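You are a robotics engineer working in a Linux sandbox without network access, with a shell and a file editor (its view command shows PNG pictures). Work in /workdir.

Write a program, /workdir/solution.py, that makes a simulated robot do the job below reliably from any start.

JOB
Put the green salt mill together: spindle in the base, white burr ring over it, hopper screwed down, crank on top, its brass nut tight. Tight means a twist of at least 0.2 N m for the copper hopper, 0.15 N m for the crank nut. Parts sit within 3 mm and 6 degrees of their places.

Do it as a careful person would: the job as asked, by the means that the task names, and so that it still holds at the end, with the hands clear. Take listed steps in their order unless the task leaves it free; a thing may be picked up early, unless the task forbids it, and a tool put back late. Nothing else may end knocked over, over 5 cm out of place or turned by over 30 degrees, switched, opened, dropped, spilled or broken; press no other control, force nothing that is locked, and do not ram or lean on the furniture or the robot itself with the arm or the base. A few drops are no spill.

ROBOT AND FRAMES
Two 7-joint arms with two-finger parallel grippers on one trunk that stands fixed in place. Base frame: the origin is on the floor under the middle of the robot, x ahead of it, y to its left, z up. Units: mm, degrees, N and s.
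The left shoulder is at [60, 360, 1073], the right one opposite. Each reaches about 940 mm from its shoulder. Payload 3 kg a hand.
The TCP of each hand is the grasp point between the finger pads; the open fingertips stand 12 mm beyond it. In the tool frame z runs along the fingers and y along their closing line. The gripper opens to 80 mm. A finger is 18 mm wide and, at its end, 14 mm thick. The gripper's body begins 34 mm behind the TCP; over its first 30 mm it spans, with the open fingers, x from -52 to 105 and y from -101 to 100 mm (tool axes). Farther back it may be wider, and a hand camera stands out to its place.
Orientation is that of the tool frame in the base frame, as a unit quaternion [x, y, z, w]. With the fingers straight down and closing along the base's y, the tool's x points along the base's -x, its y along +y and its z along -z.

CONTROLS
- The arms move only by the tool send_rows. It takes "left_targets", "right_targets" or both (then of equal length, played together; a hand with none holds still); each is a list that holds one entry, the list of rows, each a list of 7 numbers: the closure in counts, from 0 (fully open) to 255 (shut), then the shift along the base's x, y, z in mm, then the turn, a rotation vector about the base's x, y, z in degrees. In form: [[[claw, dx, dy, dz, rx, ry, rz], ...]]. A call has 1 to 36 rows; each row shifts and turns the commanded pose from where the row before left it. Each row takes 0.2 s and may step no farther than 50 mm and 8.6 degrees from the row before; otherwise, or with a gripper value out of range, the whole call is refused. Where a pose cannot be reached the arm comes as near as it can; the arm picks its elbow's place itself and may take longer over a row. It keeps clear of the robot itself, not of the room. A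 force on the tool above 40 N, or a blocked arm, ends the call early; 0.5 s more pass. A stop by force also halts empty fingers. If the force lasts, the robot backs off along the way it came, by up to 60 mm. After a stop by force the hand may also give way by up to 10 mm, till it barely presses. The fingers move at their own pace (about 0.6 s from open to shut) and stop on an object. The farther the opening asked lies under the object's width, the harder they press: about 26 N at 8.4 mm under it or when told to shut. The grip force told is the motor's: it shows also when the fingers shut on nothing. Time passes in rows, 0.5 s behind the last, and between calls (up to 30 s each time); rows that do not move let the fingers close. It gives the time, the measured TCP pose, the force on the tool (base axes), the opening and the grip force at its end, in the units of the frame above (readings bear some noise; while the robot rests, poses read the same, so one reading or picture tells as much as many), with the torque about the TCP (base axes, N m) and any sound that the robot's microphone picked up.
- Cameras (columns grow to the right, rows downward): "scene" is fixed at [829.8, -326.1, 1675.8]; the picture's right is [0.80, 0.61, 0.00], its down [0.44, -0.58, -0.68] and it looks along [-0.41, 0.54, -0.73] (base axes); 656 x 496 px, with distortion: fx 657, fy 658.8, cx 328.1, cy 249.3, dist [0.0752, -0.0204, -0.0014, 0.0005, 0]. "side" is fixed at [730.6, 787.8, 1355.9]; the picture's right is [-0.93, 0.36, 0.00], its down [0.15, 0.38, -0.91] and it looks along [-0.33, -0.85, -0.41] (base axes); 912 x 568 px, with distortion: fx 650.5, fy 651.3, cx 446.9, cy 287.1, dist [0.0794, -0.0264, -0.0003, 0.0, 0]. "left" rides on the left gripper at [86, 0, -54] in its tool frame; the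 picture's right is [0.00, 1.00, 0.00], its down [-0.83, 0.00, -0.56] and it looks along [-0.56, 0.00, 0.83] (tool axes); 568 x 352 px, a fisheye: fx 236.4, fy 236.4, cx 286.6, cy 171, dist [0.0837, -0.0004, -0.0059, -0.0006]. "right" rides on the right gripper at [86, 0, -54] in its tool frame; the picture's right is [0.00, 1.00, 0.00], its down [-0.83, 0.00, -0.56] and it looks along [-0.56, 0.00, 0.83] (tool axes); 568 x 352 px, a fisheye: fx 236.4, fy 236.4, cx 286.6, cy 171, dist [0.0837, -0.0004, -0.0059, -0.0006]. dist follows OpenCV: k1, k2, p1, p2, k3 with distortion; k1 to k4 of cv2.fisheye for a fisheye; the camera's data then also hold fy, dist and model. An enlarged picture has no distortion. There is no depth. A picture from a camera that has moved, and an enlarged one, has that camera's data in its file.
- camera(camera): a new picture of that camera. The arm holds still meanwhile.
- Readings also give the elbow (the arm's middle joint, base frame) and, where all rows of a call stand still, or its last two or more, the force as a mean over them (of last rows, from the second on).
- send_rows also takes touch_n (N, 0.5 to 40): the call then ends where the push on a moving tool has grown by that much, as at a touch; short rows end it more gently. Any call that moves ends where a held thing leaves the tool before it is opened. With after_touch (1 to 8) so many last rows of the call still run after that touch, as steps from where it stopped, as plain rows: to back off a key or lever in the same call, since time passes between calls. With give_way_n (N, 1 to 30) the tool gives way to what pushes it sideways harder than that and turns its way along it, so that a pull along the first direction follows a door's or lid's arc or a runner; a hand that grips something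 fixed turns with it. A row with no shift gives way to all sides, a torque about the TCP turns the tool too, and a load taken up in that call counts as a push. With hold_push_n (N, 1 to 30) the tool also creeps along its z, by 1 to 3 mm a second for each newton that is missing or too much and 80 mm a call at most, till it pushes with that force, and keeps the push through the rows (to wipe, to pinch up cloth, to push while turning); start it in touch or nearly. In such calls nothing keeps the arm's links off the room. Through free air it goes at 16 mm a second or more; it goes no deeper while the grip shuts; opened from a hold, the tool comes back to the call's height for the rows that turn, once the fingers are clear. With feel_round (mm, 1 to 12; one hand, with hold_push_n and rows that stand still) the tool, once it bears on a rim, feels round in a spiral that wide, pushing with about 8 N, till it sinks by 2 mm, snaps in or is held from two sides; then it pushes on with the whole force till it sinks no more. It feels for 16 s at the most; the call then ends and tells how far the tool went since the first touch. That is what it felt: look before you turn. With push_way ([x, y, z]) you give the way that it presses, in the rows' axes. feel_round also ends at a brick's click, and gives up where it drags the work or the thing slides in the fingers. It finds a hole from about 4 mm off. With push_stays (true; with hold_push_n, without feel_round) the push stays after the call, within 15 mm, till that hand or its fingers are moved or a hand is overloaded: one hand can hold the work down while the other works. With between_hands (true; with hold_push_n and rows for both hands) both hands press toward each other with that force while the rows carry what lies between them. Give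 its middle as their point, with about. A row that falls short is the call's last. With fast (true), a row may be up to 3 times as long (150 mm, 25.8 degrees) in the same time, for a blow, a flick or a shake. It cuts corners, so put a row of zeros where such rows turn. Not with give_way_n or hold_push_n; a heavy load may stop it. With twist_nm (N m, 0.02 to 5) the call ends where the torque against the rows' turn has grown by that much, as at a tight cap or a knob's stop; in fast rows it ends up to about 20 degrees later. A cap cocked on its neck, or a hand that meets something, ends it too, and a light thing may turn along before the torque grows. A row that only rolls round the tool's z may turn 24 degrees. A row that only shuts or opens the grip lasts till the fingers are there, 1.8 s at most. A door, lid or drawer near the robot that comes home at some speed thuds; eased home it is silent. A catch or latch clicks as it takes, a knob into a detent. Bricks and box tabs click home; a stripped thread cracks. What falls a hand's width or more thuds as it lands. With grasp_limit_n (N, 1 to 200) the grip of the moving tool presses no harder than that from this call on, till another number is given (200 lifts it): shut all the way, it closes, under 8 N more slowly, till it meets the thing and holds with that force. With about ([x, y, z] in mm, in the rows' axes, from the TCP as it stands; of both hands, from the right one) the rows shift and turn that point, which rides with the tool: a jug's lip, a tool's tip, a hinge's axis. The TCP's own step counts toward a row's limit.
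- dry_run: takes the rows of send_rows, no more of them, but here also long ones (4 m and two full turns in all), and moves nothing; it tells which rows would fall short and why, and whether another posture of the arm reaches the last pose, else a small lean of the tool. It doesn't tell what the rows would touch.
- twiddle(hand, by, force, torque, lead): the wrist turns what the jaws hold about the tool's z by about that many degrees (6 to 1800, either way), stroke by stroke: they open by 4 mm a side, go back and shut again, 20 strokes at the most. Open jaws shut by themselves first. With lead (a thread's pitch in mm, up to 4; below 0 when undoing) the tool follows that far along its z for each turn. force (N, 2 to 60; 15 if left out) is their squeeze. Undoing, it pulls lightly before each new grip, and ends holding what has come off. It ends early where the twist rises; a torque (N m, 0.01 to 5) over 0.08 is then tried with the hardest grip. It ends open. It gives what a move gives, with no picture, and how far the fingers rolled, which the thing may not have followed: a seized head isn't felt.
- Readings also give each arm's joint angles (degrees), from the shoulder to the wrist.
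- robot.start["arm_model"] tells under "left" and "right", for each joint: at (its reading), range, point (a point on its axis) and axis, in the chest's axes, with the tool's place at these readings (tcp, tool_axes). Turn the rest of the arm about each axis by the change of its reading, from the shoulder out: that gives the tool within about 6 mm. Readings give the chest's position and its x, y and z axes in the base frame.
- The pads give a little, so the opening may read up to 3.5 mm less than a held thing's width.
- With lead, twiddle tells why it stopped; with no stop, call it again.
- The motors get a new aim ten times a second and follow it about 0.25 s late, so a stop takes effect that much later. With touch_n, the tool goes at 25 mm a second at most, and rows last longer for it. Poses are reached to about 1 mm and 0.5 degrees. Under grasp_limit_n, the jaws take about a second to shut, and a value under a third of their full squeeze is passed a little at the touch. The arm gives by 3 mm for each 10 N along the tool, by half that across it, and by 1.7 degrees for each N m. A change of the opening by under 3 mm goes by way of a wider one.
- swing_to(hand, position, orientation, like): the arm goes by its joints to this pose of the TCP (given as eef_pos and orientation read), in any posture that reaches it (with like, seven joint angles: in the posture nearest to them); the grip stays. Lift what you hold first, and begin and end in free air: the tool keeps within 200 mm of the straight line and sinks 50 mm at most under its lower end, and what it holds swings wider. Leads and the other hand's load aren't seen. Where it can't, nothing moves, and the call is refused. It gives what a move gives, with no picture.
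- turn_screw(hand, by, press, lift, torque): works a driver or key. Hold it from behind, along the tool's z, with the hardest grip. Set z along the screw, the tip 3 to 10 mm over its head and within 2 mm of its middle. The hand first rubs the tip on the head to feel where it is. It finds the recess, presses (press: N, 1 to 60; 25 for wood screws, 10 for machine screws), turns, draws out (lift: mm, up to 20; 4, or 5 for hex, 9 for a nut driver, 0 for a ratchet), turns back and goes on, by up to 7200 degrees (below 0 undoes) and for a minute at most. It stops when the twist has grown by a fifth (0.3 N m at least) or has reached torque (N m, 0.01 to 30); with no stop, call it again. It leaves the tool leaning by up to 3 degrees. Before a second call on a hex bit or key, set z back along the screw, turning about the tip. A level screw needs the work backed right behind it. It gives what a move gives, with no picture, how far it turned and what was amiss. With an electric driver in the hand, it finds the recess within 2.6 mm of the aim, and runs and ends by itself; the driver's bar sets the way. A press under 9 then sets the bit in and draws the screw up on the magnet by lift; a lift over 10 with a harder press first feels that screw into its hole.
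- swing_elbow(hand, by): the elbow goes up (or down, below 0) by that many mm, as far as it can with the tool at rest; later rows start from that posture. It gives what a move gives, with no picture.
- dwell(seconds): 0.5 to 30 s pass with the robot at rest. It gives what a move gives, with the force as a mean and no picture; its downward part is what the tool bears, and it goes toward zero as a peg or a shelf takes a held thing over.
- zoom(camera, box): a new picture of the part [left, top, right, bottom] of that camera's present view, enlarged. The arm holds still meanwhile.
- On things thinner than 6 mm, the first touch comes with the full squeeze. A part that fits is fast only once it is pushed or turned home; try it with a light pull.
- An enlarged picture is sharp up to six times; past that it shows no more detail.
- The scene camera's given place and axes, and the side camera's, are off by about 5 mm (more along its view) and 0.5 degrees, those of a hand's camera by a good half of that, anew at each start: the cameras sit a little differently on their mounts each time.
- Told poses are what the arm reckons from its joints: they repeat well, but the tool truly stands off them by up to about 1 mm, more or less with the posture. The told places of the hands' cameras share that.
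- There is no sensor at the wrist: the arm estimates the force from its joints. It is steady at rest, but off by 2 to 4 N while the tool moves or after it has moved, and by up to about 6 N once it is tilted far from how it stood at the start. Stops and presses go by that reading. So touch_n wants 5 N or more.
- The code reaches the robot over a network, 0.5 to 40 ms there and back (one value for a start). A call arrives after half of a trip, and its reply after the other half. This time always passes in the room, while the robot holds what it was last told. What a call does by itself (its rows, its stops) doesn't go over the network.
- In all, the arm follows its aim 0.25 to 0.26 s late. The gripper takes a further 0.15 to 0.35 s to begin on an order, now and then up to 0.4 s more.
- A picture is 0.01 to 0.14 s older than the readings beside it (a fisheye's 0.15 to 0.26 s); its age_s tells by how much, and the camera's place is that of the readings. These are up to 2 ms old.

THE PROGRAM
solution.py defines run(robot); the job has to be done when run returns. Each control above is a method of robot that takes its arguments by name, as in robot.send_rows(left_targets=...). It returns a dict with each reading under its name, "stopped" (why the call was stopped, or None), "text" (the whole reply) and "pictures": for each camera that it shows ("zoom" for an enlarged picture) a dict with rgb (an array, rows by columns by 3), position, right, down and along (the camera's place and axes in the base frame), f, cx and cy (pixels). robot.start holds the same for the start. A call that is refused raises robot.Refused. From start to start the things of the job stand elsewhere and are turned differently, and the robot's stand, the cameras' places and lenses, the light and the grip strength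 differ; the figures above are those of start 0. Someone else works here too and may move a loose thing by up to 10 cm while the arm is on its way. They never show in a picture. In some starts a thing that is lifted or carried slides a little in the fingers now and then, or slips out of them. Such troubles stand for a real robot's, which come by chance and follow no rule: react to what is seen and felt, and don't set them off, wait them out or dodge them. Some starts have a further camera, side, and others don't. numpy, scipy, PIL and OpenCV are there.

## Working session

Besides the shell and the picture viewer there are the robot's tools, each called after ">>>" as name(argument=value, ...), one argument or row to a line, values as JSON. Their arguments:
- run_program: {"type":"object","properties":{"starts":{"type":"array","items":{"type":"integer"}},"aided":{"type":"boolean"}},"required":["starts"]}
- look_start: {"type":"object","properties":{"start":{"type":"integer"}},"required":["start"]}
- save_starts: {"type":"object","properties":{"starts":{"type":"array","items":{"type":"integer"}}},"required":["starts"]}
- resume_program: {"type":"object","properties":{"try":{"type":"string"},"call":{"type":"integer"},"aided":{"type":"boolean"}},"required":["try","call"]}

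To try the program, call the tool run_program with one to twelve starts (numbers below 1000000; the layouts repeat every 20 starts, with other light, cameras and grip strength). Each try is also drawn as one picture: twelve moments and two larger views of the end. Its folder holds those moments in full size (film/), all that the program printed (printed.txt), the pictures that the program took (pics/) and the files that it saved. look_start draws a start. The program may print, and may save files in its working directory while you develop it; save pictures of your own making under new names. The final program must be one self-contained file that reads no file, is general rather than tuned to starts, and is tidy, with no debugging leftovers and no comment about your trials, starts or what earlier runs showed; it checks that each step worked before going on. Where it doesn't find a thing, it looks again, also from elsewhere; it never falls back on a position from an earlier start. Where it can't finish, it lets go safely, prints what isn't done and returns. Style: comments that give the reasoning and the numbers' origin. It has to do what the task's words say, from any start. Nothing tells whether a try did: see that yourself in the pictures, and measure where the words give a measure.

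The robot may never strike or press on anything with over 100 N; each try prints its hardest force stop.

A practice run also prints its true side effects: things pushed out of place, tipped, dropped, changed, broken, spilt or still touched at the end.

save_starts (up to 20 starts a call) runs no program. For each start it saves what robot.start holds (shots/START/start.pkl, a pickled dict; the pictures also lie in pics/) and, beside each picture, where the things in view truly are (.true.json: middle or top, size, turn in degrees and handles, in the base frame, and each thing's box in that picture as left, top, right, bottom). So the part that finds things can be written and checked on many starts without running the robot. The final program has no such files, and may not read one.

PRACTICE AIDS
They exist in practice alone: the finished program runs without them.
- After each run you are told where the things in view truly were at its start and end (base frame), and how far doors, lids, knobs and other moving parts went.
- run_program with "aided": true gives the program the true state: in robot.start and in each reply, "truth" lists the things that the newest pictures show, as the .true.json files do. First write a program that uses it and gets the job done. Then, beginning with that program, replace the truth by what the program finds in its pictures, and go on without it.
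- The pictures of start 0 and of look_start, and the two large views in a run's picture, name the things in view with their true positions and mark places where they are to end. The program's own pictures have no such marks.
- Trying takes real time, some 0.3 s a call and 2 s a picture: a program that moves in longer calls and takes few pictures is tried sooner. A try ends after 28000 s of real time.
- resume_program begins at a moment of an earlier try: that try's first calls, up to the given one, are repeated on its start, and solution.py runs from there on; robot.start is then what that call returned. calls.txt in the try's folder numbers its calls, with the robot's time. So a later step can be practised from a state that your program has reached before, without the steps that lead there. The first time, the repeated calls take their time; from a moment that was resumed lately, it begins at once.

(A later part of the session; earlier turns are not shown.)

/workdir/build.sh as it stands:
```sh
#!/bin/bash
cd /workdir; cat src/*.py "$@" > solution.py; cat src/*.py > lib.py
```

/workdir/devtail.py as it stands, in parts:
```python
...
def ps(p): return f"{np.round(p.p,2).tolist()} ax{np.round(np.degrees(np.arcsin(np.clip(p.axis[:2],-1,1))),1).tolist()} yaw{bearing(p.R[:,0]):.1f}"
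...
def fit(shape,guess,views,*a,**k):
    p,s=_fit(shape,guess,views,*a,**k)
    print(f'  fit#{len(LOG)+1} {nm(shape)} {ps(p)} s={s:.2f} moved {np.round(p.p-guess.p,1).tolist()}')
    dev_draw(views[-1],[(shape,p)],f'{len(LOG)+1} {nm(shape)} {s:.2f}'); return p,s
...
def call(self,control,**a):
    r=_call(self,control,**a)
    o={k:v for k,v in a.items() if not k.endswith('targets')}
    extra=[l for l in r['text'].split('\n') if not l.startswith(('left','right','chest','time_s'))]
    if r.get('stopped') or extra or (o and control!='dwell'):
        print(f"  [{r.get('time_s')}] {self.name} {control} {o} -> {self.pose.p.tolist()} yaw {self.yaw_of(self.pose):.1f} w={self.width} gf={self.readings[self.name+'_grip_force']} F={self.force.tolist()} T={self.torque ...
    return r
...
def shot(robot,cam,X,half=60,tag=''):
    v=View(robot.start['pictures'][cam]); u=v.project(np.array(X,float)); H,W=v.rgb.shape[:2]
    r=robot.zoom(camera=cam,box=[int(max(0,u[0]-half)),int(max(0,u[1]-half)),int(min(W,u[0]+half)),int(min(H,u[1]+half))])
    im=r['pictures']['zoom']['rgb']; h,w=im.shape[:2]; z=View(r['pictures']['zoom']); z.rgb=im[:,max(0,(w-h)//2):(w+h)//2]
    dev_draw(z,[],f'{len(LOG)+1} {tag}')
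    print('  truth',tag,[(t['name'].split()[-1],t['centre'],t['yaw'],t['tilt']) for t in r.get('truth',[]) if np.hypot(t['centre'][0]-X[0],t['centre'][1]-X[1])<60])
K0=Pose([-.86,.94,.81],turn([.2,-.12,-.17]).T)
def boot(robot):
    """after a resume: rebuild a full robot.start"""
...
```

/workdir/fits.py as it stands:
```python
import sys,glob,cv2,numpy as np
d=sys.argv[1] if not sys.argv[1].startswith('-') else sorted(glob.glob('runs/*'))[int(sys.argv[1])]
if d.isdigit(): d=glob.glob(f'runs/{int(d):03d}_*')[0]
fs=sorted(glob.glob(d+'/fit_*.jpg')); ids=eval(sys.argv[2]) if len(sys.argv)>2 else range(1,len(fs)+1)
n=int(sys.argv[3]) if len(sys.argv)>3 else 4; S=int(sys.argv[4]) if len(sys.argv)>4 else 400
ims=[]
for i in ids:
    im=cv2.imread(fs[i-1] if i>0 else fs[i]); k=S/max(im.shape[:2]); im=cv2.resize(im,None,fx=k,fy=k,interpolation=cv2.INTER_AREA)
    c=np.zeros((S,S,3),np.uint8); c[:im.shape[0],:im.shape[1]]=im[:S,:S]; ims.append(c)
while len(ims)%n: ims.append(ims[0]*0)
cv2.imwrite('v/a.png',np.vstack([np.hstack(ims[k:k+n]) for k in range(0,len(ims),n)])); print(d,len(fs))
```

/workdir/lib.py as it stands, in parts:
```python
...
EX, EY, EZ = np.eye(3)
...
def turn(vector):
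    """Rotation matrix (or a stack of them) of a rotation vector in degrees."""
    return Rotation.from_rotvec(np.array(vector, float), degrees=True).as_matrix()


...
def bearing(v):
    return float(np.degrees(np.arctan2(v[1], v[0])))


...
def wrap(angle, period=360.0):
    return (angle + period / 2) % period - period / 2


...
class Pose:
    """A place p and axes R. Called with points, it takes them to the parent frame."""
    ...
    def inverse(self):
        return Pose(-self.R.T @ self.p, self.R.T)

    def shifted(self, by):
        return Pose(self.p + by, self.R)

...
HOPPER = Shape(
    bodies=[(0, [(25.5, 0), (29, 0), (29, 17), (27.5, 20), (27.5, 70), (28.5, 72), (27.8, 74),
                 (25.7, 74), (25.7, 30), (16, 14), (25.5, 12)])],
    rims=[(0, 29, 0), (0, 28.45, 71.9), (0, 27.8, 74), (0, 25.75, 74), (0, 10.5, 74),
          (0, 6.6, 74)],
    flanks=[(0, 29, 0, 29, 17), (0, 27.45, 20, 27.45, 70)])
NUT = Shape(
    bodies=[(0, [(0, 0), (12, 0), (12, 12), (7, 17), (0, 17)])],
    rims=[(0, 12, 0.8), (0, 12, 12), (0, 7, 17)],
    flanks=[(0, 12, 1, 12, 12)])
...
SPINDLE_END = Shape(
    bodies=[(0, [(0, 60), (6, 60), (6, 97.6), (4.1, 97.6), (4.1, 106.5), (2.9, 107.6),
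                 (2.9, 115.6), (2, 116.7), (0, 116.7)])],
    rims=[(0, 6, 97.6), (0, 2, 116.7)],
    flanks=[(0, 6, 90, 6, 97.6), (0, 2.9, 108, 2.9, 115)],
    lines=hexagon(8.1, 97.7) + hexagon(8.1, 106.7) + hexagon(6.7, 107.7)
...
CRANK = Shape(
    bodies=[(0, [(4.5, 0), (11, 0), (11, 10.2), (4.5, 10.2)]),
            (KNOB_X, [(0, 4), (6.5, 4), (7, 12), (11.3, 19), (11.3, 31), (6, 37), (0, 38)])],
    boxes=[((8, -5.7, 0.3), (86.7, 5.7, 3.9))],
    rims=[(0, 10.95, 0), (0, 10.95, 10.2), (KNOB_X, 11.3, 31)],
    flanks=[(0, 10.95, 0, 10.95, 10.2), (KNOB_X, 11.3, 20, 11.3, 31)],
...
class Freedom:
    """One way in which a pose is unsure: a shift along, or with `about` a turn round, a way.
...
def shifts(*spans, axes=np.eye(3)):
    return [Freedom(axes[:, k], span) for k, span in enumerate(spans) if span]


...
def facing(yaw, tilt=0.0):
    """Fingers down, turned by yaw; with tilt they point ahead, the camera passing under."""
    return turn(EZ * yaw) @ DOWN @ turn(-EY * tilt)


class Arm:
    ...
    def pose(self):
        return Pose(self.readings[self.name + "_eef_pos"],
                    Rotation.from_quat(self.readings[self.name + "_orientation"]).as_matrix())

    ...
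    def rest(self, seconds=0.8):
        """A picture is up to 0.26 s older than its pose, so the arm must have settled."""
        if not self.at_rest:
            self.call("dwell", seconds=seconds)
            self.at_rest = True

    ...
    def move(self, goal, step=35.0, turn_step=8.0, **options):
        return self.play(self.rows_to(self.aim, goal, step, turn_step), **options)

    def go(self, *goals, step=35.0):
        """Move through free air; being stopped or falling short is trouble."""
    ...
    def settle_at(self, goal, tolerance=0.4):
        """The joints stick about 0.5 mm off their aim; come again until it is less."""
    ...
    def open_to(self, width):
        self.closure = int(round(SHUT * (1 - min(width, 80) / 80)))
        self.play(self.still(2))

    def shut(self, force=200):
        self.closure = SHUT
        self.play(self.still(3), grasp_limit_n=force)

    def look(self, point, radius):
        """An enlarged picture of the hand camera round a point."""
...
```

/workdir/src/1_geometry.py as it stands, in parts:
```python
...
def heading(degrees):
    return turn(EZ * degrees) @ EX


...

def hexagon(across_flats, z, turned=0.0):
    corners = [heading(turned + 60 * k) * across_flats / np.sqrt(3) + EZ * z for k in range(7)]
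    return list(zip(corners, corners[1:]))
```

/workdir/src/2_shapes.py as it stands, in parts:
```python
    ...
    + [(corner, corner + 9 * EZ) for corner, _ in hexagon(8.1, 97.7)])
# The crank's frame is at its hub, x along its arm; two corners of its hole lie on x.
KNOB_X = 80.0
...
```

```bash
cd /workdir
cat > e4.py <<'EOF'
def run(robot):
    L,Rr=boot(robot); L.mount=L.mount@K0
    T={'base':np.array([527,155,918.]),'crank':np.array([435.3,216,918]),'nut':np.array([603,340,918.])}
    def at(p,z,yaw=0): return Pose([p[0],p[1],918+z],facing(yaw))
    L.go(L.aim.shifted(EZ*60),step=15); L.open_to(80)
    L.go(at(T['base'],185,-90))
    v=L.look(T['base']+EZ*110,70); hop,_=fit(HOPPER,Pose(T['base']+EZ*59.6),[v],shifts(3,3,2))
    v=L.look(hop.p+EZ*88,16); v.blockers.append((HOPPER,hop))
    g=Pose([*hop.p[:2],918+43]); sp,_=fit(SPINDLE_END,g,[v],[Freedom(EZ,30,g.p)]+shifts(1.5,1.5,.5),step=.25)
    shot(robot,'side',T['base']+EZ*110,70,'hex')
    L.go(at(T['base'],230,-90),at(T['crank'],230,-89),at(T['crank'],110,-89))
    g=Pose(T['crank'],turn(EZ*-89)); v=L.look(g([35,0,10]),60); cr,_=fit(CRANK,g,[v],[Freedom(EZ,5,g.p)]+shifts(3,3,1))
    yaw=bearing(cr.R[:,0]); L.open_to(44); L.settle_at(at(cr.p,35,yaw)); L.move(at(cr.p,14,yaw),4,touch_n=6); L.shut()
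    L.go(at(cr.p,200,yaw),step=20)
    g=Pose(L.pose.p-EZ*14,cr.R); c=L.pose.p; v=L.look(g([25,0,10]),40); ax=L.pose.R
    p,s=fit(CRANK,g,[v],[Freedom(ax[:,1],5,c),Freedom(EZ,4,c)]+shifts(2,.6,2,axes=ax),step=.5); h=v.tool.inverse()@p; print('in hand',ps(h))
    hexyaw=bearing(sp.R[:,0]); want=-100+wrap(hexyaw+100,60); print('want',want)
    goal=Pose([*sp.p[:2],918+140.6],turn(EZ*want))@h.inverse()
    L.go(goal.shifted(EZ*45),goal.shifted(EZ*24),step=15); L.settle_at(goal.shifted(EZ*24))
    shot(robot,'side',T['base']+EZ*140,70,'crank over')
    print(L.move(goal.shifted(-EZ*5),1,touch_n=6)); L.rest(); print('goal',goal.p,L.pose.p,L.force)
    shot(robot,'side',T['base']+EZ*140,70,'crank on')
    L.open_to(44); L.go(L.aim.shifted(EZ*50),step=15)
    g=Pose([*sp.p[:2],918+140.6],turn(EZ*want)); v=L.look(g([25,0,10]),50); cr,_=fit(CRANK,g,[v],[Freedom(EZ,5,g.p)]+shifts(1,1,5),step=.5)
    shot(robot,'side',T['base']+EZ*140,70,'crank left')
    L.go(at(cr.p,230,want),at(T['nut'],230,0),at(T['nut'],90,0))
    v=L.look(T['nut']+EZ*8,22); nut,_=fit(NUT,Pose(T['nut']),[v],shifts(3,3,1))
    L.settle_at(at(nut.p,35)); L.move(at(nut.p,14),4,touch_n=6); L.shut(); L.go(at(nut.p,220),step=20)
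    g=Pose(L.pose.p-EZ*14); c=L.pose.p; v=L.look(g([0,0,8]),20); ax=L.pose.R
    p,s=fit(NUT,g,[v],[Freedom(ax[:,1],5,c)]+shifts(2,.6,2,axes=ax),step=.5); h=v.tool.inverse()@p; print('in hand',ps(h))
    goal=Pose([*sp.p[:2],918+150.8])@h.inverse()
    L.go(goal.shifted(EZ*55),goal.shifted(EZ*14),step=15); L.settle_at(goal.shifted(EZ*14))
    shot(robot,'side',T['base']+EZ*140,70,'nut over')
    print(L.move(goal.shifted(-EZ*2),1,touch_n=6)); L.rest(); print('goal',goal.p,L.pose.p,L.force)
    shot(robot,'side',T['base']+EZ*140,70,'nut on')
EOF
./build.sh devtail.py e4.py
```

```text
(no output)
```

>>> resume_program(
  try="011_start0",
  call=114,
  aided=true,
)

```text
start 0: the program ran to its end; ended at 338 s after 63 calls; force stops 0; side effects: sm nut is still touched; picture: runs/013_start0/film.png
truly, at the start (base frame, mm): salt mill base middle [527.0, 154.0, 953.0], turned -92.0 degrees; burr spindle middle [494.0, 262.0, 976.0], turned -29.0 degrees; burr ring middle [514.0, 5.0, 929.0], turned 69.0 degrees; mill crank middle [436.0, 176.0, 937.0], turned -89.0 degrees; copper hopper middle [589.0, 11.0, 955.0], turned 10.0 degrees; crank nut middle [603.0, 340.0, 926.0], turned -10.0 degrees; spindle block middle [597.0, 275.0, 928.0], turned -90.0 degrees
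truly, at the end (base frame, mm): salt mill base middle [527.0, 155.0, 953.0], turned -100.0 degrees; burr spindle middle [527.0, 155.0, 1019.0], turned -39.0 degrees; mill crank middle [499.0, 121.0, 1079.0], turned -129.0 degrees; copper hopper middle [527.0, 155.0, 1015.0], turned -66.0 degrees; crank nut middle [528.0, 156.0, 1087.0], turned -11.0 degrees; spindle block middle [597.0, 275.0, 928.0], turned -90.0 degrees; dinner plate middle [795.0, 130.0, 930.0], turned -90.0 degrees; end drawer middle [625.0, 178.0, 770.0], slid to 0.0 (shut 0.0, open 400.0)
truly, parts that move: end drawer slides from 0 (shut) to 400 (open) mm: 0 at the start, 0 to 0 on the way, 0 at the end; linen drawer slides from 0 (shut) to 400 (open) mm: 0 at the start, 0 to 0 on the way, 0 at the end
f=25.8 F=[-0.9, 0.1, 1.7] T=[0.18, -0.07, 0.24] | stopped in row 20 (left hand): the force on the tool changed by as much as was asked; the commanded pose now lies on the row's line, as far along as the tool got
stopped in row 20 (left hand): the force on the tool changed by as much as was asked; the commanded pose now lies on the row's line, as far along as the tool got
goal [ 526.61244136  155.68067598 1073.11156464] [ 527.1  155.2 1080.7] [-1.   0.   1.6]
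  truth crank on [('base', [527.0, 155.0, 953.0], -100.0, 0), ('spindle', [527.0, 155.0, 1018.0], -39.0, 0), ('crank', [501.0, 123.0, 1085.0], -129.0, 1), ('hopper', [527.0, 155.0, 1015.0], -66.0, 0)]
  fit#8 CRANK [525.49, 154.68, 1053.54] ax[0.0, 0.0] yaw-128.6 s=0.47 moved [-1.1, -1.3, -5.1]
  truth crank left [('base', [527.0, 155.0, 953.0], -100.0, 0), ('spindle', [527.0, 155.0, 1019.0], -39.0, 0), ('crank', [499.0, 121.0, 1077.0], -129.0, 12), ('hopper', [527.0, 155.0, 1015.0], -66.0, 0)]
  fit#10 NUT [602.07, 340.19, 917.81] ax[0.0, 0.0] yaw0.0 s=0.90 moved [-0.9, 0.2, -0.2]
  [313.2] left send_rows {'touch_n': 6} -> [602.3, 340.3, 932.4] yaw 0.1 w=44.0 gf=0.0 F=[-2.1, -0.2, 2.1] T=[-0.05, -0.08, 0.2] | 
  [314.7] left send_rows {'grasp_limit_n': 200} -> [602.5, 340.3, 932.5] yaw 0.1 w=23.0 gf=26.7 F=[-1.6, -0.1, 3.8] T=[-0.05, -0.11, 0.22] | 
  fit#11 NUT [601.35, 339.59, 1123.67] ax[0.2, 0.0] yaw0.0 s=0.74 moved [-0.8, -0.2, -0.6]
in hand [0.79, -0.29, 14.53] ax[-0.3, 0.3] yaw-180.0
  truth nut over [('base', [527.0, 155.0, 953.0], -100.0, 0), ('spindle', [527.0, 155.0, 1019.0], -39.0, 0), ('crank', [499.0, 121.0, 1077.0], -129.0, 12), ('hopper', [527.0, 155.0, 1015.0], -66.0, 0), ('nut', [527.0, 156.0, 1091.0], -11.0, 1)]
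  [337.1] left send_rows {'touch_n': 6} -> [528.2, 156.3, 1092.3] yaw 0.1 w=22.8 gf=25.8 F=[-1.6, -1.1, 2.9] T=[0.15, 0.04, 0.19] | stopped in row 9 (left hand): the force on the tool changed by as much as was asked; the commanded pose now lies on the row's line, as far along as the tool got
stopped in row 9 (left hand): the force on the tool changed by as much as was asked; the commanded pose now lies on the row's line, as far along as the tool got
goal [ 527.26812519  156.1981718  1083.3343965 ] [ 527.2  155.7 1092.5] [-1.5 -0.7  1.7]
  truth nut on [('base', [527.0, 155.0, 953.0], -100.0, 0), ('spindle', [527.0, 155.0, 1019.0], -39.0, 0), ('crank', [499.0, 121.0, 1079.0], -129.0, 9), ('hopper', [527.0, 155.0, 1015.0], -66.0, 0), ('nut', [528.0, 156.0, 1087.0], -11.0, 1)]
```

```bash
cd /workdir && cat runs/013_start0/printed.txt | cut -c1-330; python3 fits.py -1
```

```text
start keys ['stopped', 'text', 'time_s', 'chest position', 'chest axes', 'fingers rolled', 'strokes', 'truth', 'pictures', 'arm_model']
  fit#1 HOPPER [526.44, 156.12, 977.64] ax[0.0, 0.0] yaw0.0 s=0.81 moved [-0.6, 1.1, 0.0]
  fit#2 SPINDLE_END [526.56, 155.99, 960.47] ax[0.0, 0.0] yaw-8.9 s=0.82 moved [0.1, -0.1, -0.5]
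  truth hex [('base', [527.0, 155.0, 953.0], -100.0, 0), ('spindle', [527.0, 155.0, 1018.0], -39.0, 0), ('hopper', [527.0, 155.0, 1015.0], -66.0, 0)]
  fit#4 CRANK [435.04, 217.73, 917.88] ax[0.0, 0.0] yaw-88.6 s=0.84 moved [-0.3, 1.7, -0.1]
  [273.5] left send_rows {'touch_n': 6} -> [435.1, 217.6, 932.0] yaw -88.5 w=43.8 gf=0.1 F=[-1.4, -1.6, 0.5] T=[0.19, 0.05, 0.13] | 
  [275.0] left send_rows {'grasp_limit_n': 200} -> [435.1, 217.6, 932.0] yaw -88.5 w=22.0 gf=26.0 F=[-1.2, -1.4, 0.5] T=[0.19, 0.02, 0.13] | 
  fit#5 CRANK [434.86, 217.54, 1103.29] ax[-0.0, 0.2] yaw-88.7 s=0.78 moved [-0.2, 0.1, -0.6]
in hand [0.04, -0.17, 14.51] ax[0.6, -0.3] yaw-180.0
want -128.93596512797745
  truth crank over [('base', [527.0, 155.0, 953.0], -100.0, 0), ('spindle', [527.0, 155.0, 1018.0], -39.0, 0), ('crank', [501.0, 123.0, 1101.0], -129.0, 1), ('hopper', [527.0, 155.0, 1015.0], -66.0, 0)]
  [293.9] left send_rows {'touch_n': 6} -> [527.1, 155.2, 1080.7] yaw -129.1 w=22.0 gf=25.8 F=[-0.9, 0.1, 1.7] T=[0.18, -0.07, 0.24] | stopped in row 20 (left hand): the force on the tool changed by as much as was asked; the commanded pose now lies on the row's line, as far along as the tool got
stopped in row 20 (left hand): the force on the tool changed by as much as was asked; the commanded pose now lies on the row's line, as far along as the tool got
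goal [ 526.61244136  155.68067598 1073.11156464] [ 527.1  155.2 1080.7] [-1.   0.   1.6]
  truth crank on [('base', [527.0, 155.0, 953.0], -100.0, 0), ('spindle', [527.0, 155.0, 1018.0], -39.0, 0), ('crank', [501.0, 123.0, 1085.0], -129.0, 1), ('hopper', [527.0, 155.0, 1015.0], -66.0, 0)]
  fit#8 CRANK [525.49, 154.68, 1053.54] ax[0.0, 0.0] yaw-128.6 s=0.47 moved [-1.1, -1.3, -5.1]
  truth crank left [('base', [527.0, 155.0, 953.0], -100.0, 0), ('spindle', [527.0, 155.0, 1019.0], -39.0, 0), ('crank', [499.0, 121.0, 1077.0], -129.0, 12), ('hopper', [527.0, 155.0, 1015.0], -66.0, 0)]
  fit#10 NUT [602.07, 340.19, 917.81] ax[0.0, 0.0] yaw0.0 s=0.90 moved [-0.9, 0.2, -0.2]
  [313.2] left send_rows {'touch_n': 6} -> [602.3, 340.3, 932.4] yaw 0.1 w=44.0 gf=0.0 F=[-2.1, -0.2, 2.1] T=[-0.05, -0.08, 0.2] | 
  [314.7] left send_rows {'grasp_limit_n': 200} -> [602.5, 340.3, 932.5] yaw 0.1 w=23.0 gf=26.7 F=[-1.6, -0.1, 3.8] T=[-0.05, -0.11, 0.22] | 
  fit#11 NUT [601.35, 339.59, 1123.67] ax[0.2, 0.0] yaw0.0 s=0.74 moved [-0.8, -0.2, -0.6]
in hand [0.79, -0.29, 14.53] ax[-0.3, 0.3] yaw-180.0
  truth nut over [('base', [527.0, 155.0, 953.0], -100.0, 0), ('spindle', [527.0, 155.0, 1019.0], -39.0, 0), ('crank', [499.0, 121.0, 1077.0], -129.0, 12), ('hopper', [527.0, 155.0, 1015.0], -66.0, 0), ('nut', [527.0, 156.0, 1091.0], -11.0, 1)]
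  [337.1] left send_rows {'touch_n': 6} -> [528.2, 156.3, 1092.3] yaw 0.1 w=22.8 gf=25.8 F=[-1.6, -1.1, 2.9] T=[0.15, 0.04, 0.19] | stopped in row 9 (left hand): the force on the tool changed by as much as was asked; the commanded pose now lies on the row's line, as far along as the tool got
stopped in row 9 (left hand): the force on the tool changed by as much as was asked; the commanded pose now lies on the row's line, as far along as the tool got
goal [ 527.26812519  156.1981718  1083.3343965 ] [ 527.2  155.7 1092.5] [-1.5 -0.7  1.7]
  truth nut on [('base', [527.0, 155.0, 953.0], -100.0, 0), ('spindle', [527.0, 155.0, 1019.0], -39.0, 0), ('crank', [499.0, 121.0, 1079.0], -129.0, 9), ('hopper', [527.0, 155.0, 1015.0], -66.0, 0), ('nut', [528.0, 156.0, 1087.0], -11.0, 1)]
runs/013_start0 13
```

View /workdir/v/a.png

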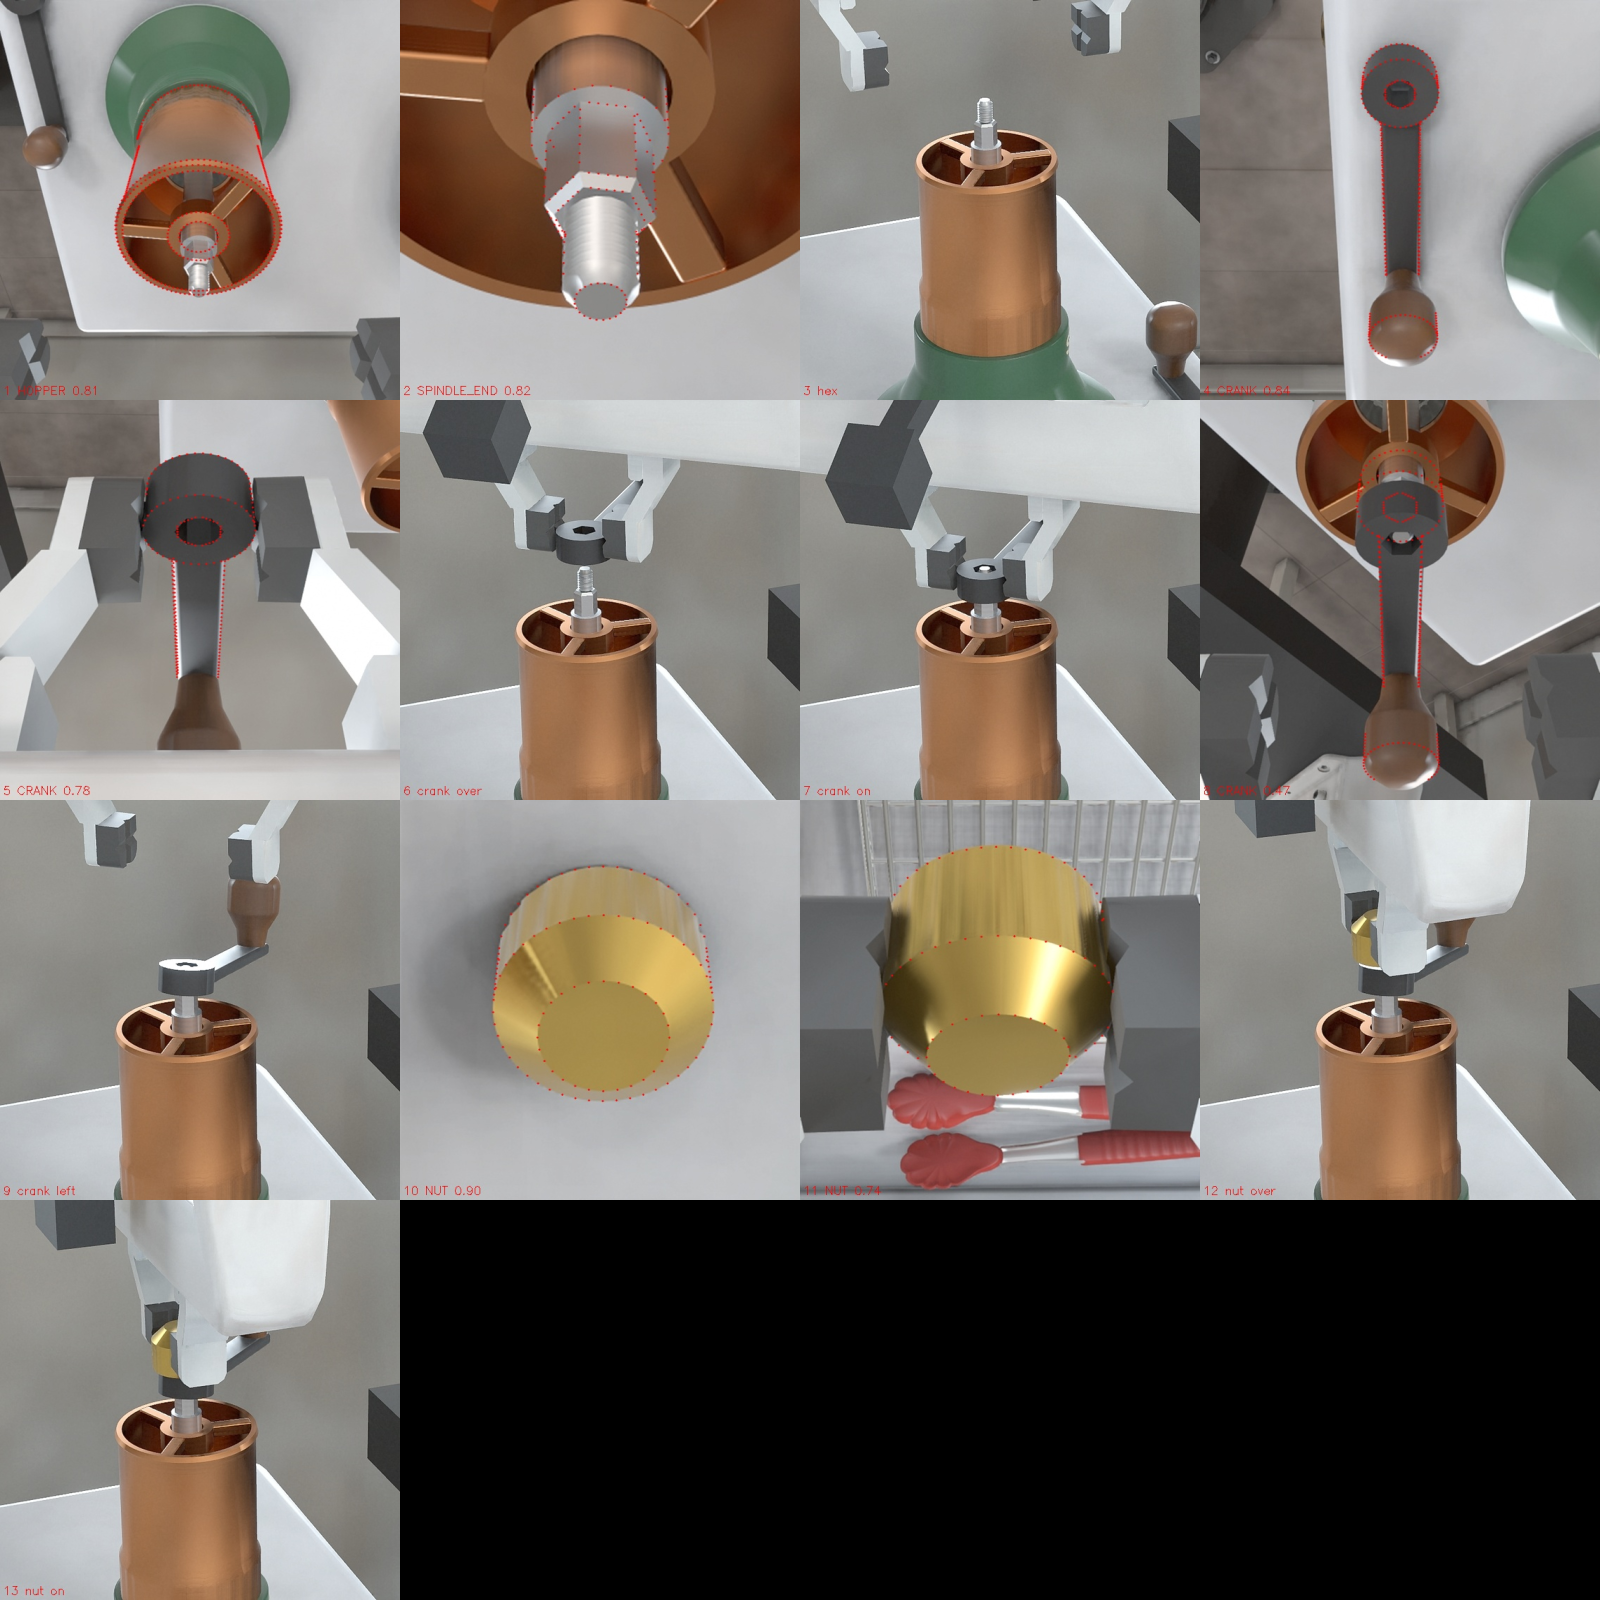

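```bash
cd /workdir && ls runs/013_start0/pics | head -40; python3 - <<'EOF'
import cv2,glob,numpy as np
fs=sorted(glob.glob('runs/013_start0/pics/*zoom*.png')); print(fs)
def crop(f,c,h):
    im=cv2.imread(f); im=im[c[1]-h:c[1]+h,c[0]-h:c[0]+h]; im=(255*(im/255)**.5).astype(np.uint8); return cv2.resize(im,(500,500),interpolation=cv2.INTER_CUBIC)
cv2.imwrite('v/a.png',np.hstack([crop(fs[3],(285,130),60),crop(fs[4],(283,170),90),crop(fs[7],(288,185),70)]))
EOF
```

```text
147_left.json
147_left.png
148_right.json
148_right.png
149_scene.json
149_scene.png
150_side.json
150_side.png
155_zoom.json
155_zoom.png
156_zoom.json
156_zoom.png
157_zoom.json
157_zoom.png
160_zoom.json
160_zoom.png
171_zoom.json
171_zoom.png
178_zoom.json
178_zoom.png
182_zoom.json
182_zoom.png
186_zoom.json
186_zoom.png
187_zoom.json
187_zoom.png
190_zoom.json
190_zoom.png
198_zoom.json
198_zoom.png
210_zoom.json
210_zoom.png
213_zoom.json
213_zoom.png
['runs/013_start0/pics/155_zoom.png', 'runs/013_start0/pics/156_zoom.png', 'runs/013_start0/pics/157_zoom.png', 'runs/013_start0/pics/160_zoom.png', 'runs/013_start0/pics/171_zoom.png', 'runs/013_start0/pics/178_zoom.png', 'runs/013_start0/pics/182_zoom.png', 'runs/013_start0/pics/186_zoom.png', 'runs/013_start0/pics/187_zoom.png', 'runs/013_start0/pics/190_zoom.png', 'runs/013_start0/pics/198_zoom.png', 'runs/013_start0/pics/210_zoom.png', 'runs/013_start0/pics/213_zoom.png']
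```

View /workdir/v/a.png

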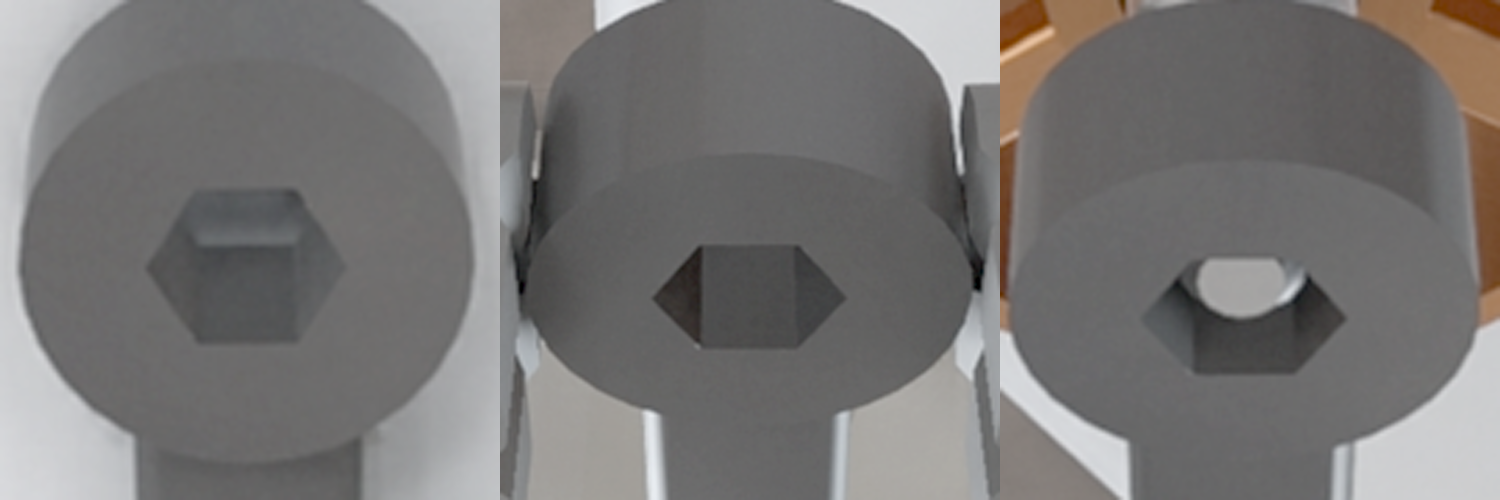

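```bash
cd /workdir && python3 - <<'EOF'
import re
s=open('src/1_geometry.py').read()
s=s.replace('''def hexagon(across_flats, z, turned=0.0):
    corners = [heading(turned + 60 * k)''','''def hexagon(across_flats, z):
    """Its edges; two of them lie across x."""
    corners = [heading(30 + 60 * k)''')
open('src/1_geometry.py','w').write(s)
s=open('src/2_shapes.py').read()
s=s.replace("x along its arm; two corners of its hole lie on x.","x along its arm.")
open('src/2_shapes.py','w').write(s)
EOF
./build.sh devtail.py e4.py
```

```text
(no output)
```

>>> resume_program(
  try="011_start0",
  call=114,
  aided=true,
)

```text
start 0: the program ran to its end; ended at 333 s after 57 calls; force stops 0; side effects: sm nut is still touched; picture: runs/014_start0/film.png
truly, at the start (base frame, mm): salt mill base middle [527.0, 154.0, 953.0], turned -92.0 degrees; burr spindle middle [494.0, 262.0, 976.0], turned -29.0 degrees; burr ring middle [514.0, 5.0, 929.0], turned 69.0 degrees; mill crank middle [436.0, 176.0, 937.0], turned -89.0 degrees; copper hopper middle [589.0, 11.0, 955.0], turned 10.0 degrees; crank nut middle [603.0, 340.0, 926.0], turned -10.0 degrees; spindle block middle [597.0, 275.0, 928.0], turned -90.0 degrees
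truly, at the end (base frame, mm): salt mill base middle [527.0, 155.0, 953.0], turned -100.0 degrees; burr spindle middle [527.0, 156.0, 1019.0], turned -41.0 degrees; mill crank middle [519.0, 114.0, 1073.0], turned -101.0 degrees; copper hopper middle [527.0, 155.0, 1015.0], turned -66.0 degrees; crank nut middle [527.0, 155.0, 1083.0], turned -14.0 degrees; spindle block middle [597.0, 274.0, 928.0], turned -90.0 degrees; dinner plate middle [795.0, 130.0, 930.0], turned -90.0 degrees; end drawer middle [625.0, 178.0, 770.0], slid to 0.0 (shut 0.0, open 400.0)
truly, parts that move: end drawer slides from 0 (shut) to 400 (open) mm: 0 at the start, 0 to 0 on the way, 0 at the end; linen drawer slides from 0 (shut) to 400 (open) mm: 0 at the start, 0 to 0 on the way, 0 at the end
.0 gf=25.9 F=[-2.0, -0.9, 2.1] T=[0.15, -0.07, 0.18] | stopped in row 28 (left hand): the force on the tool changed by as much as was asked; the commanded pose now lies on the row's line, as far along as the tool got
stopped in row 28 (left hand): the force on the tool changed by as much as was asked; the commanded pose now lies on the row's line, as far along as the tool got
goal [ 526.99964825  156.83443295 1072.09755738] [ 527.   156.7 1071.2] [-2.  -0.7  1.5]
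  truth crank on [('base', [527.0, 155.0, 953.0], -100.0, 0), ('spindle', [527.0, 155.0, 1018.0], -39.0, 0), ('crank', [520.0, 115.0, 1077.0], -99.0, 1), ('hopper', [527.0, 155.0, 1015.0], -66.0, 0)]
  fit#8 CRANK [526.45, 154.76, 1057.87] ax[0.0, 0.0] yaw-99.0 s=0.56 moved [-0.2, -1.2, -0.7]
  truth crank left [('base', [527.0, 155.0, 953.0], -100.0, 0), ('spindle', [527.0, 155.0, 1019.0], -39.0, 0), ('crank', [520.0, 113.0, 1073.0], -99.0, 6), ('hopper', [527.0, 155.0, 1015.0], -66.0, 0)]
  fit#10 NUT [602.05, 340.51, 917.64] ax[0.0, 0.0] yaw0.0 s=0.90 moved [-1.0, 0.5, -0.4]
  [316.8] left send_rows {'touch_n': 6} -> [602.0, 340.8, 931.3] yaw -0.1 w=44.0 gf=0.1 F=[-1.5, -0.4, 2.1] T=[-0.04, 0.06, 0.25] | 
  [318.3] left send_rows {'grasp_limit_n': 200} -> [602.0, 340.8, 931.2] yaw -0.1 w=23.0 gf=26.2 F=[-1.6, -0.7, 1.7] T=[0.05, 0.0, 0.23] | 
  fit#11 NUT [600.86, 340.67, 1124.48] ax[0.5, -0.0] yaw0.0 s=0.71 moved [-0.4, -0.2, 0.9]
in hand [0.47, -0.26, 13.02] ax[-0.3, 0.1] yaw179.8
  truth nut over [('base', [527.0, 155.0, 953.0], -100.0, 0), ('spindle', [527.0, 155.0, 1019.0], -39.0, 0), ('crank', [520.0, 113.0, 1073.0], -99.0, 6), ('hopper', [527.0, 155.0, 1015.0], -66.0, 0), ('nut', [528.0, 156.0, 1090.0], -14.0, 0)]
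  [331.4] left send_rows {'touch_n': 6} -> [526.5, 155.5, 1087.3] yaw -0.1 w=22.8 gf=26.7 F=[-2.0, -1.1, 1.5] T=[0.07, 0.16, 0.08] | stopped in row 11 (left hand): the force on the tool changed by as much as was asked; the commanded pose now lies on the row's line, as far along as the tool got
stopped in row 11 (left hand): the force on the tool changed by as much as was asked; the commanded pose now lies on the row's line, as far along as the tool got
goal [ 527.02529844  156.2196139  1081.82191522] [ 526.5  155.5 1087.3] [-1.8 -1.4  1.6]
  truth nut on [('base', [527.0, 155.0, 953.0], -100.0, 0), ('spindle', [527.0, 156.0, 1019.0], -41.0, 0), ('crank', [519.0, 114.0, 1073.0], -101.0, 6), ('hopper', [527.0, 155.0, 1015.0], -66.0, 0), ('nut', [527.0, 155.0, 1083.0], -14.0, 0)]
```

```bash
cd /workdir && cat runs/014_start0/printed.txt | cut -c1-230; python3 fits.py -1 "[2,5,7,8,9,12,13]"; tail -3 runs/014_start0/calls.txt
```

```text
start keys ['stopped', 'text', 'time_s', 'chest position', 'chest axes', 'fingers rolled', 'strokes', 'truth', 'pictures', 'arm_model']
  fit#1 HOPPER [526.49, 156.05, 977.56] ax[0.0, 0.0] yaw0.0 s=0.82 moved [-0.5, 1.1, -0.0]
  fit#2 SPINDLE_END [526.61, 155.99, 960.44] ax[0.0, 0.0] yaw21.0 s=0.82 moved [0.1, -0.1, -0.6]
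  truth hex [('base', [527.0, 155.0, 953.0], -100.0, 0), ('spindle', [527.0, 155.0, 1018.0], -39.0, 0), ('hopper', [527.0, 155.0, 1015.0], -66.0, 0)]
  fit#4 CRANK [434.48, 217.85, 918.14] ax[0.0, 0.0] yaw-88.6 s=0.89 moved [-0.8, 1.8, 0.1]
  [276.2] left send_rows {'touch_n': 6} -> [435.1, 217.8, 931.4] yaw -88.5 w=43.8 gf=0.0 F=[-0.9, -0.9, 2.1] T=[0.22, 0.1, 0.28] | 
  [277.7] left send_rows {'grasp_limit_n': 200} -> [435.0, 217.8, 931.4] yaw -88.5 w=22.0 gf=25.7 F=[-0.9, -0.8, 1.8] T=[0.21, 0.13, 0.24] | 
  fit#5 CRANK [434.33, 218.76, 1103.78] ax[0.2, -6.2] yaw-88.4 s=0.92 moved [-0.3, 0.6, 0.4]
in hand [0.62, -0.16, 13.51] ax[-6.4, -0.4] yaw179.7
want -98.95629483253
  truth crank over [('base', [527.0, 155.0, 953.0], -100.0, 0), ('spindle', [527.0, 155.0, 1018.0], -39.0, 0), ('crank', [520.0, 115.0, 1102.0], -99.0, 1), ('hopper', [527.0, 155.0, 1015.0], -66.0, 0)]
  [295.8] left send_rows {'touch_n': 6} -> [527.0, 156.7, 1071.2] yaw -99.2 w=22.0 gf=25.9 F=[-2.0, -0.9, 2.1] T=[0.15, -0.07, 0.18] | stopped in row 28 (left hand): the force on the tool changed by as much as was asked; the comma
stopped in row 28 (left hand): the force on the tool changed by as much as was asked; the commanded pose now lies on the row's line, as far along as the tool got
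goal [ 526.99964825  156.83443295 1072.09755738] [ 527.   156.7 1071.2] [-2.  -0.7  1.5]
  truth crank on [('base', [527.0, 155.0, 953.0], -100.0, 0), ('spindle', [527.0, 155.0, 1018.0], -39.0, 0), ('crank', [520.0, 115.0, 1077.0], -99.0, 1), ('hopper', [527.0, 155.0, 1015.0], -66.0, 0)]
  fit#8 CRANK [526.45, 154.76, 1057.87] ax[0.0, 0.0] yaw-99.0 s=0.56 moved [-0.2, -1.2, -0.7]
  truth crank left [('base', [527.0, 155.0, 953.0], -100.0, 0), ('spindle', [527.0, 155.0, 1019.0], -39.0, 0), ('crank', [520.0, 113.0, 1073.0], -99.0, 6), ('hopper', [527.0, 155.0, 1015.0], -66.0, 0)]
  fit#10 NUT [602.05, 340.51, 917.64] ax[0.0, 0.0] yaw0.0 s=0.90 moved [-1.0, 0.5, -0.4]
  [316.8] left send_rows {'touch_n': 6} -> [602.0, 340.8, 931.3] yaw -0.1 w=44.0 gf=0.1 F=[-1.5, -0.4, 2.1] T=[-0.04, 0.06, 0.25] | 
  [318.3] left send_rows {'grasp_limit_n': 200} -> [602.0, 340.8, 931.2] yaw -0.1 w=23.0 gf=26.2 F=[-1.6, -0.7, 1.7] T=[0.05, 0.0, 0.23] | 
  fit#11 NUT [600.86, 340.67, 1124.48] ax[0.5, -0.0] yaw0.0 s=0.71 moved [-0.4, -0.2, 0.9]
in hand [0.47, -0.26, 13.02] ax[-0.3, 0.1] yaw179.8
  truth nut over [('base', [527.0, 155.0, 953.0], -100.0, 0), ('spindle', [527.0, 155.0, 1019.0], -39.0, 0), ('crank', [520.0, 113.0, 1073.0], -99.0, 6), ('hopper', [527.0, 155.0, 1015.0], -66.0, 0), ('nut', [528.0, 156.0, 1090.0]
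  [331.4] left send_rows {'touch_n': 6} -> [526.5, 155.5, 1087.3] yaw -0.1 w=22.8 gf=26.7 F=[-2.0, -1.1, 1.5] T=[0.07, 0.16, 0.08] | stopped in row 11 (left hand): the force on the tool changed by as much as was asked; the command
stopped in row 11 (left hand): the force on the tool changed by as much as was asked; the commanded pose now lies on the row's line, as far along as the tool got
goal [ 527.02529844  156.2196139  1081.82191522] [ 526.5  155.5 1087.3] [-1.8 -1.4  1.6]
  truth nut on [('base', [527.0, 155.0, 953.0], -100.0, 0), ('spindle', [527.0, 156.0, 1019.0], -41.0, 0), ('crank', [519.0, 114.0, 1073.0], -101.0, 6), ('hopper', [527.0, 155.0, 1015.0], -66.0, 0), ('nut', [527.0, 155.0, 1083.0],
runs/014_start0 13
169 331.4 s send_rows
170 332.7 s dwell
171 332.7 s zoom
```

View /workdir/v/a.png

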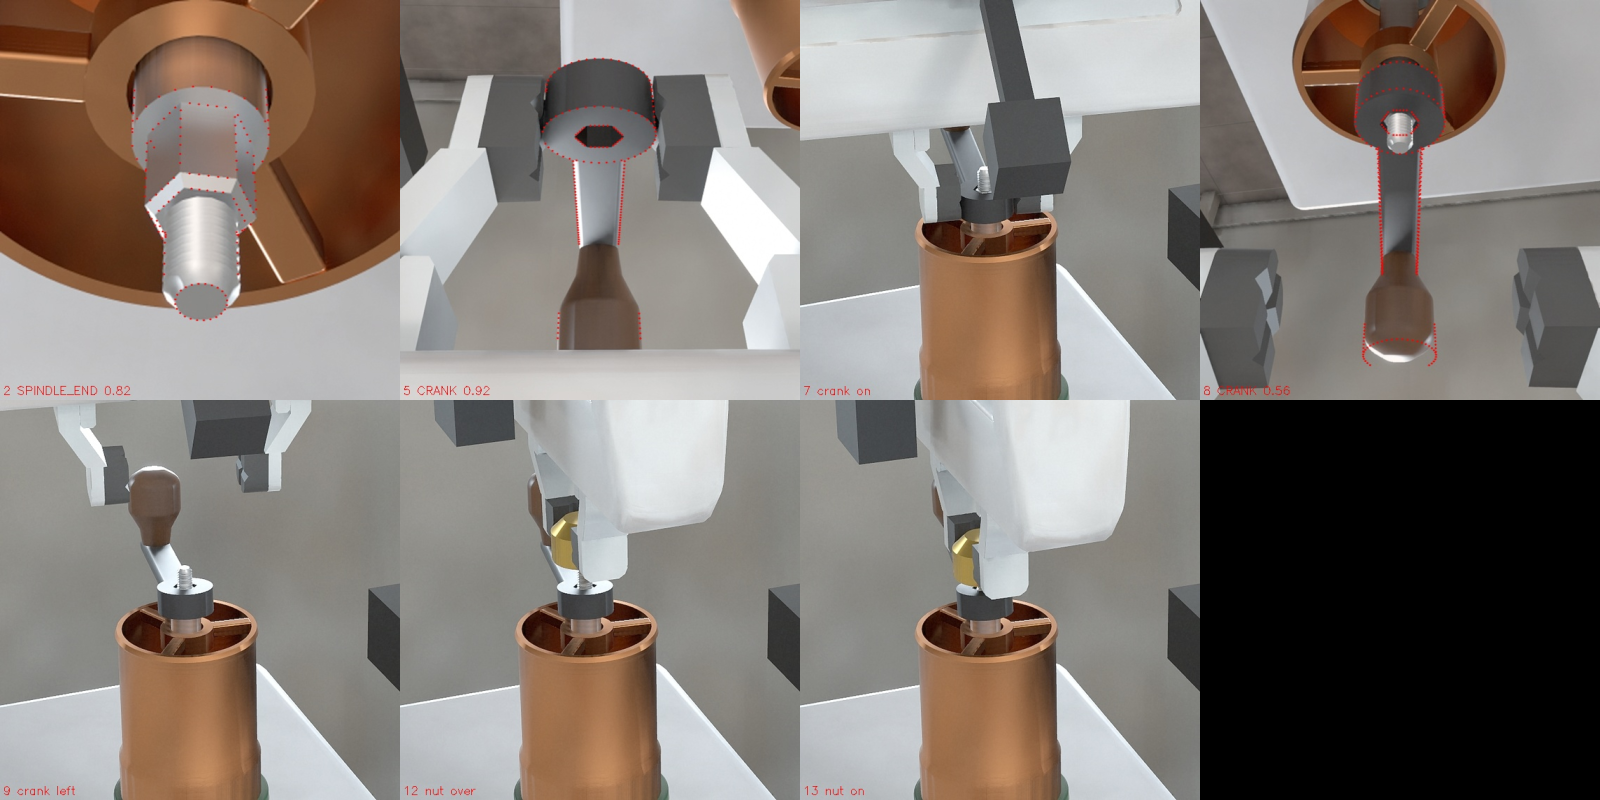

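```bash
cd /workdir && cat > e5.py <<'EOF'
def run(robot):
    L,Rr=boot(robot); L.mount=L.mount@K0
    B=np.array([526.4,154.5,918])
    for k in range(7):
        r=L.call('twiddle',hand='left',by=360,force=15,torque=0.25,lead=1.0)
        shot(robot,'side',B+EZ*140,70,'twiddle')
        if 'stop' in r['text']: break
EOF
./build.sh devtail.py e5.py
```

```text
(no output)
```

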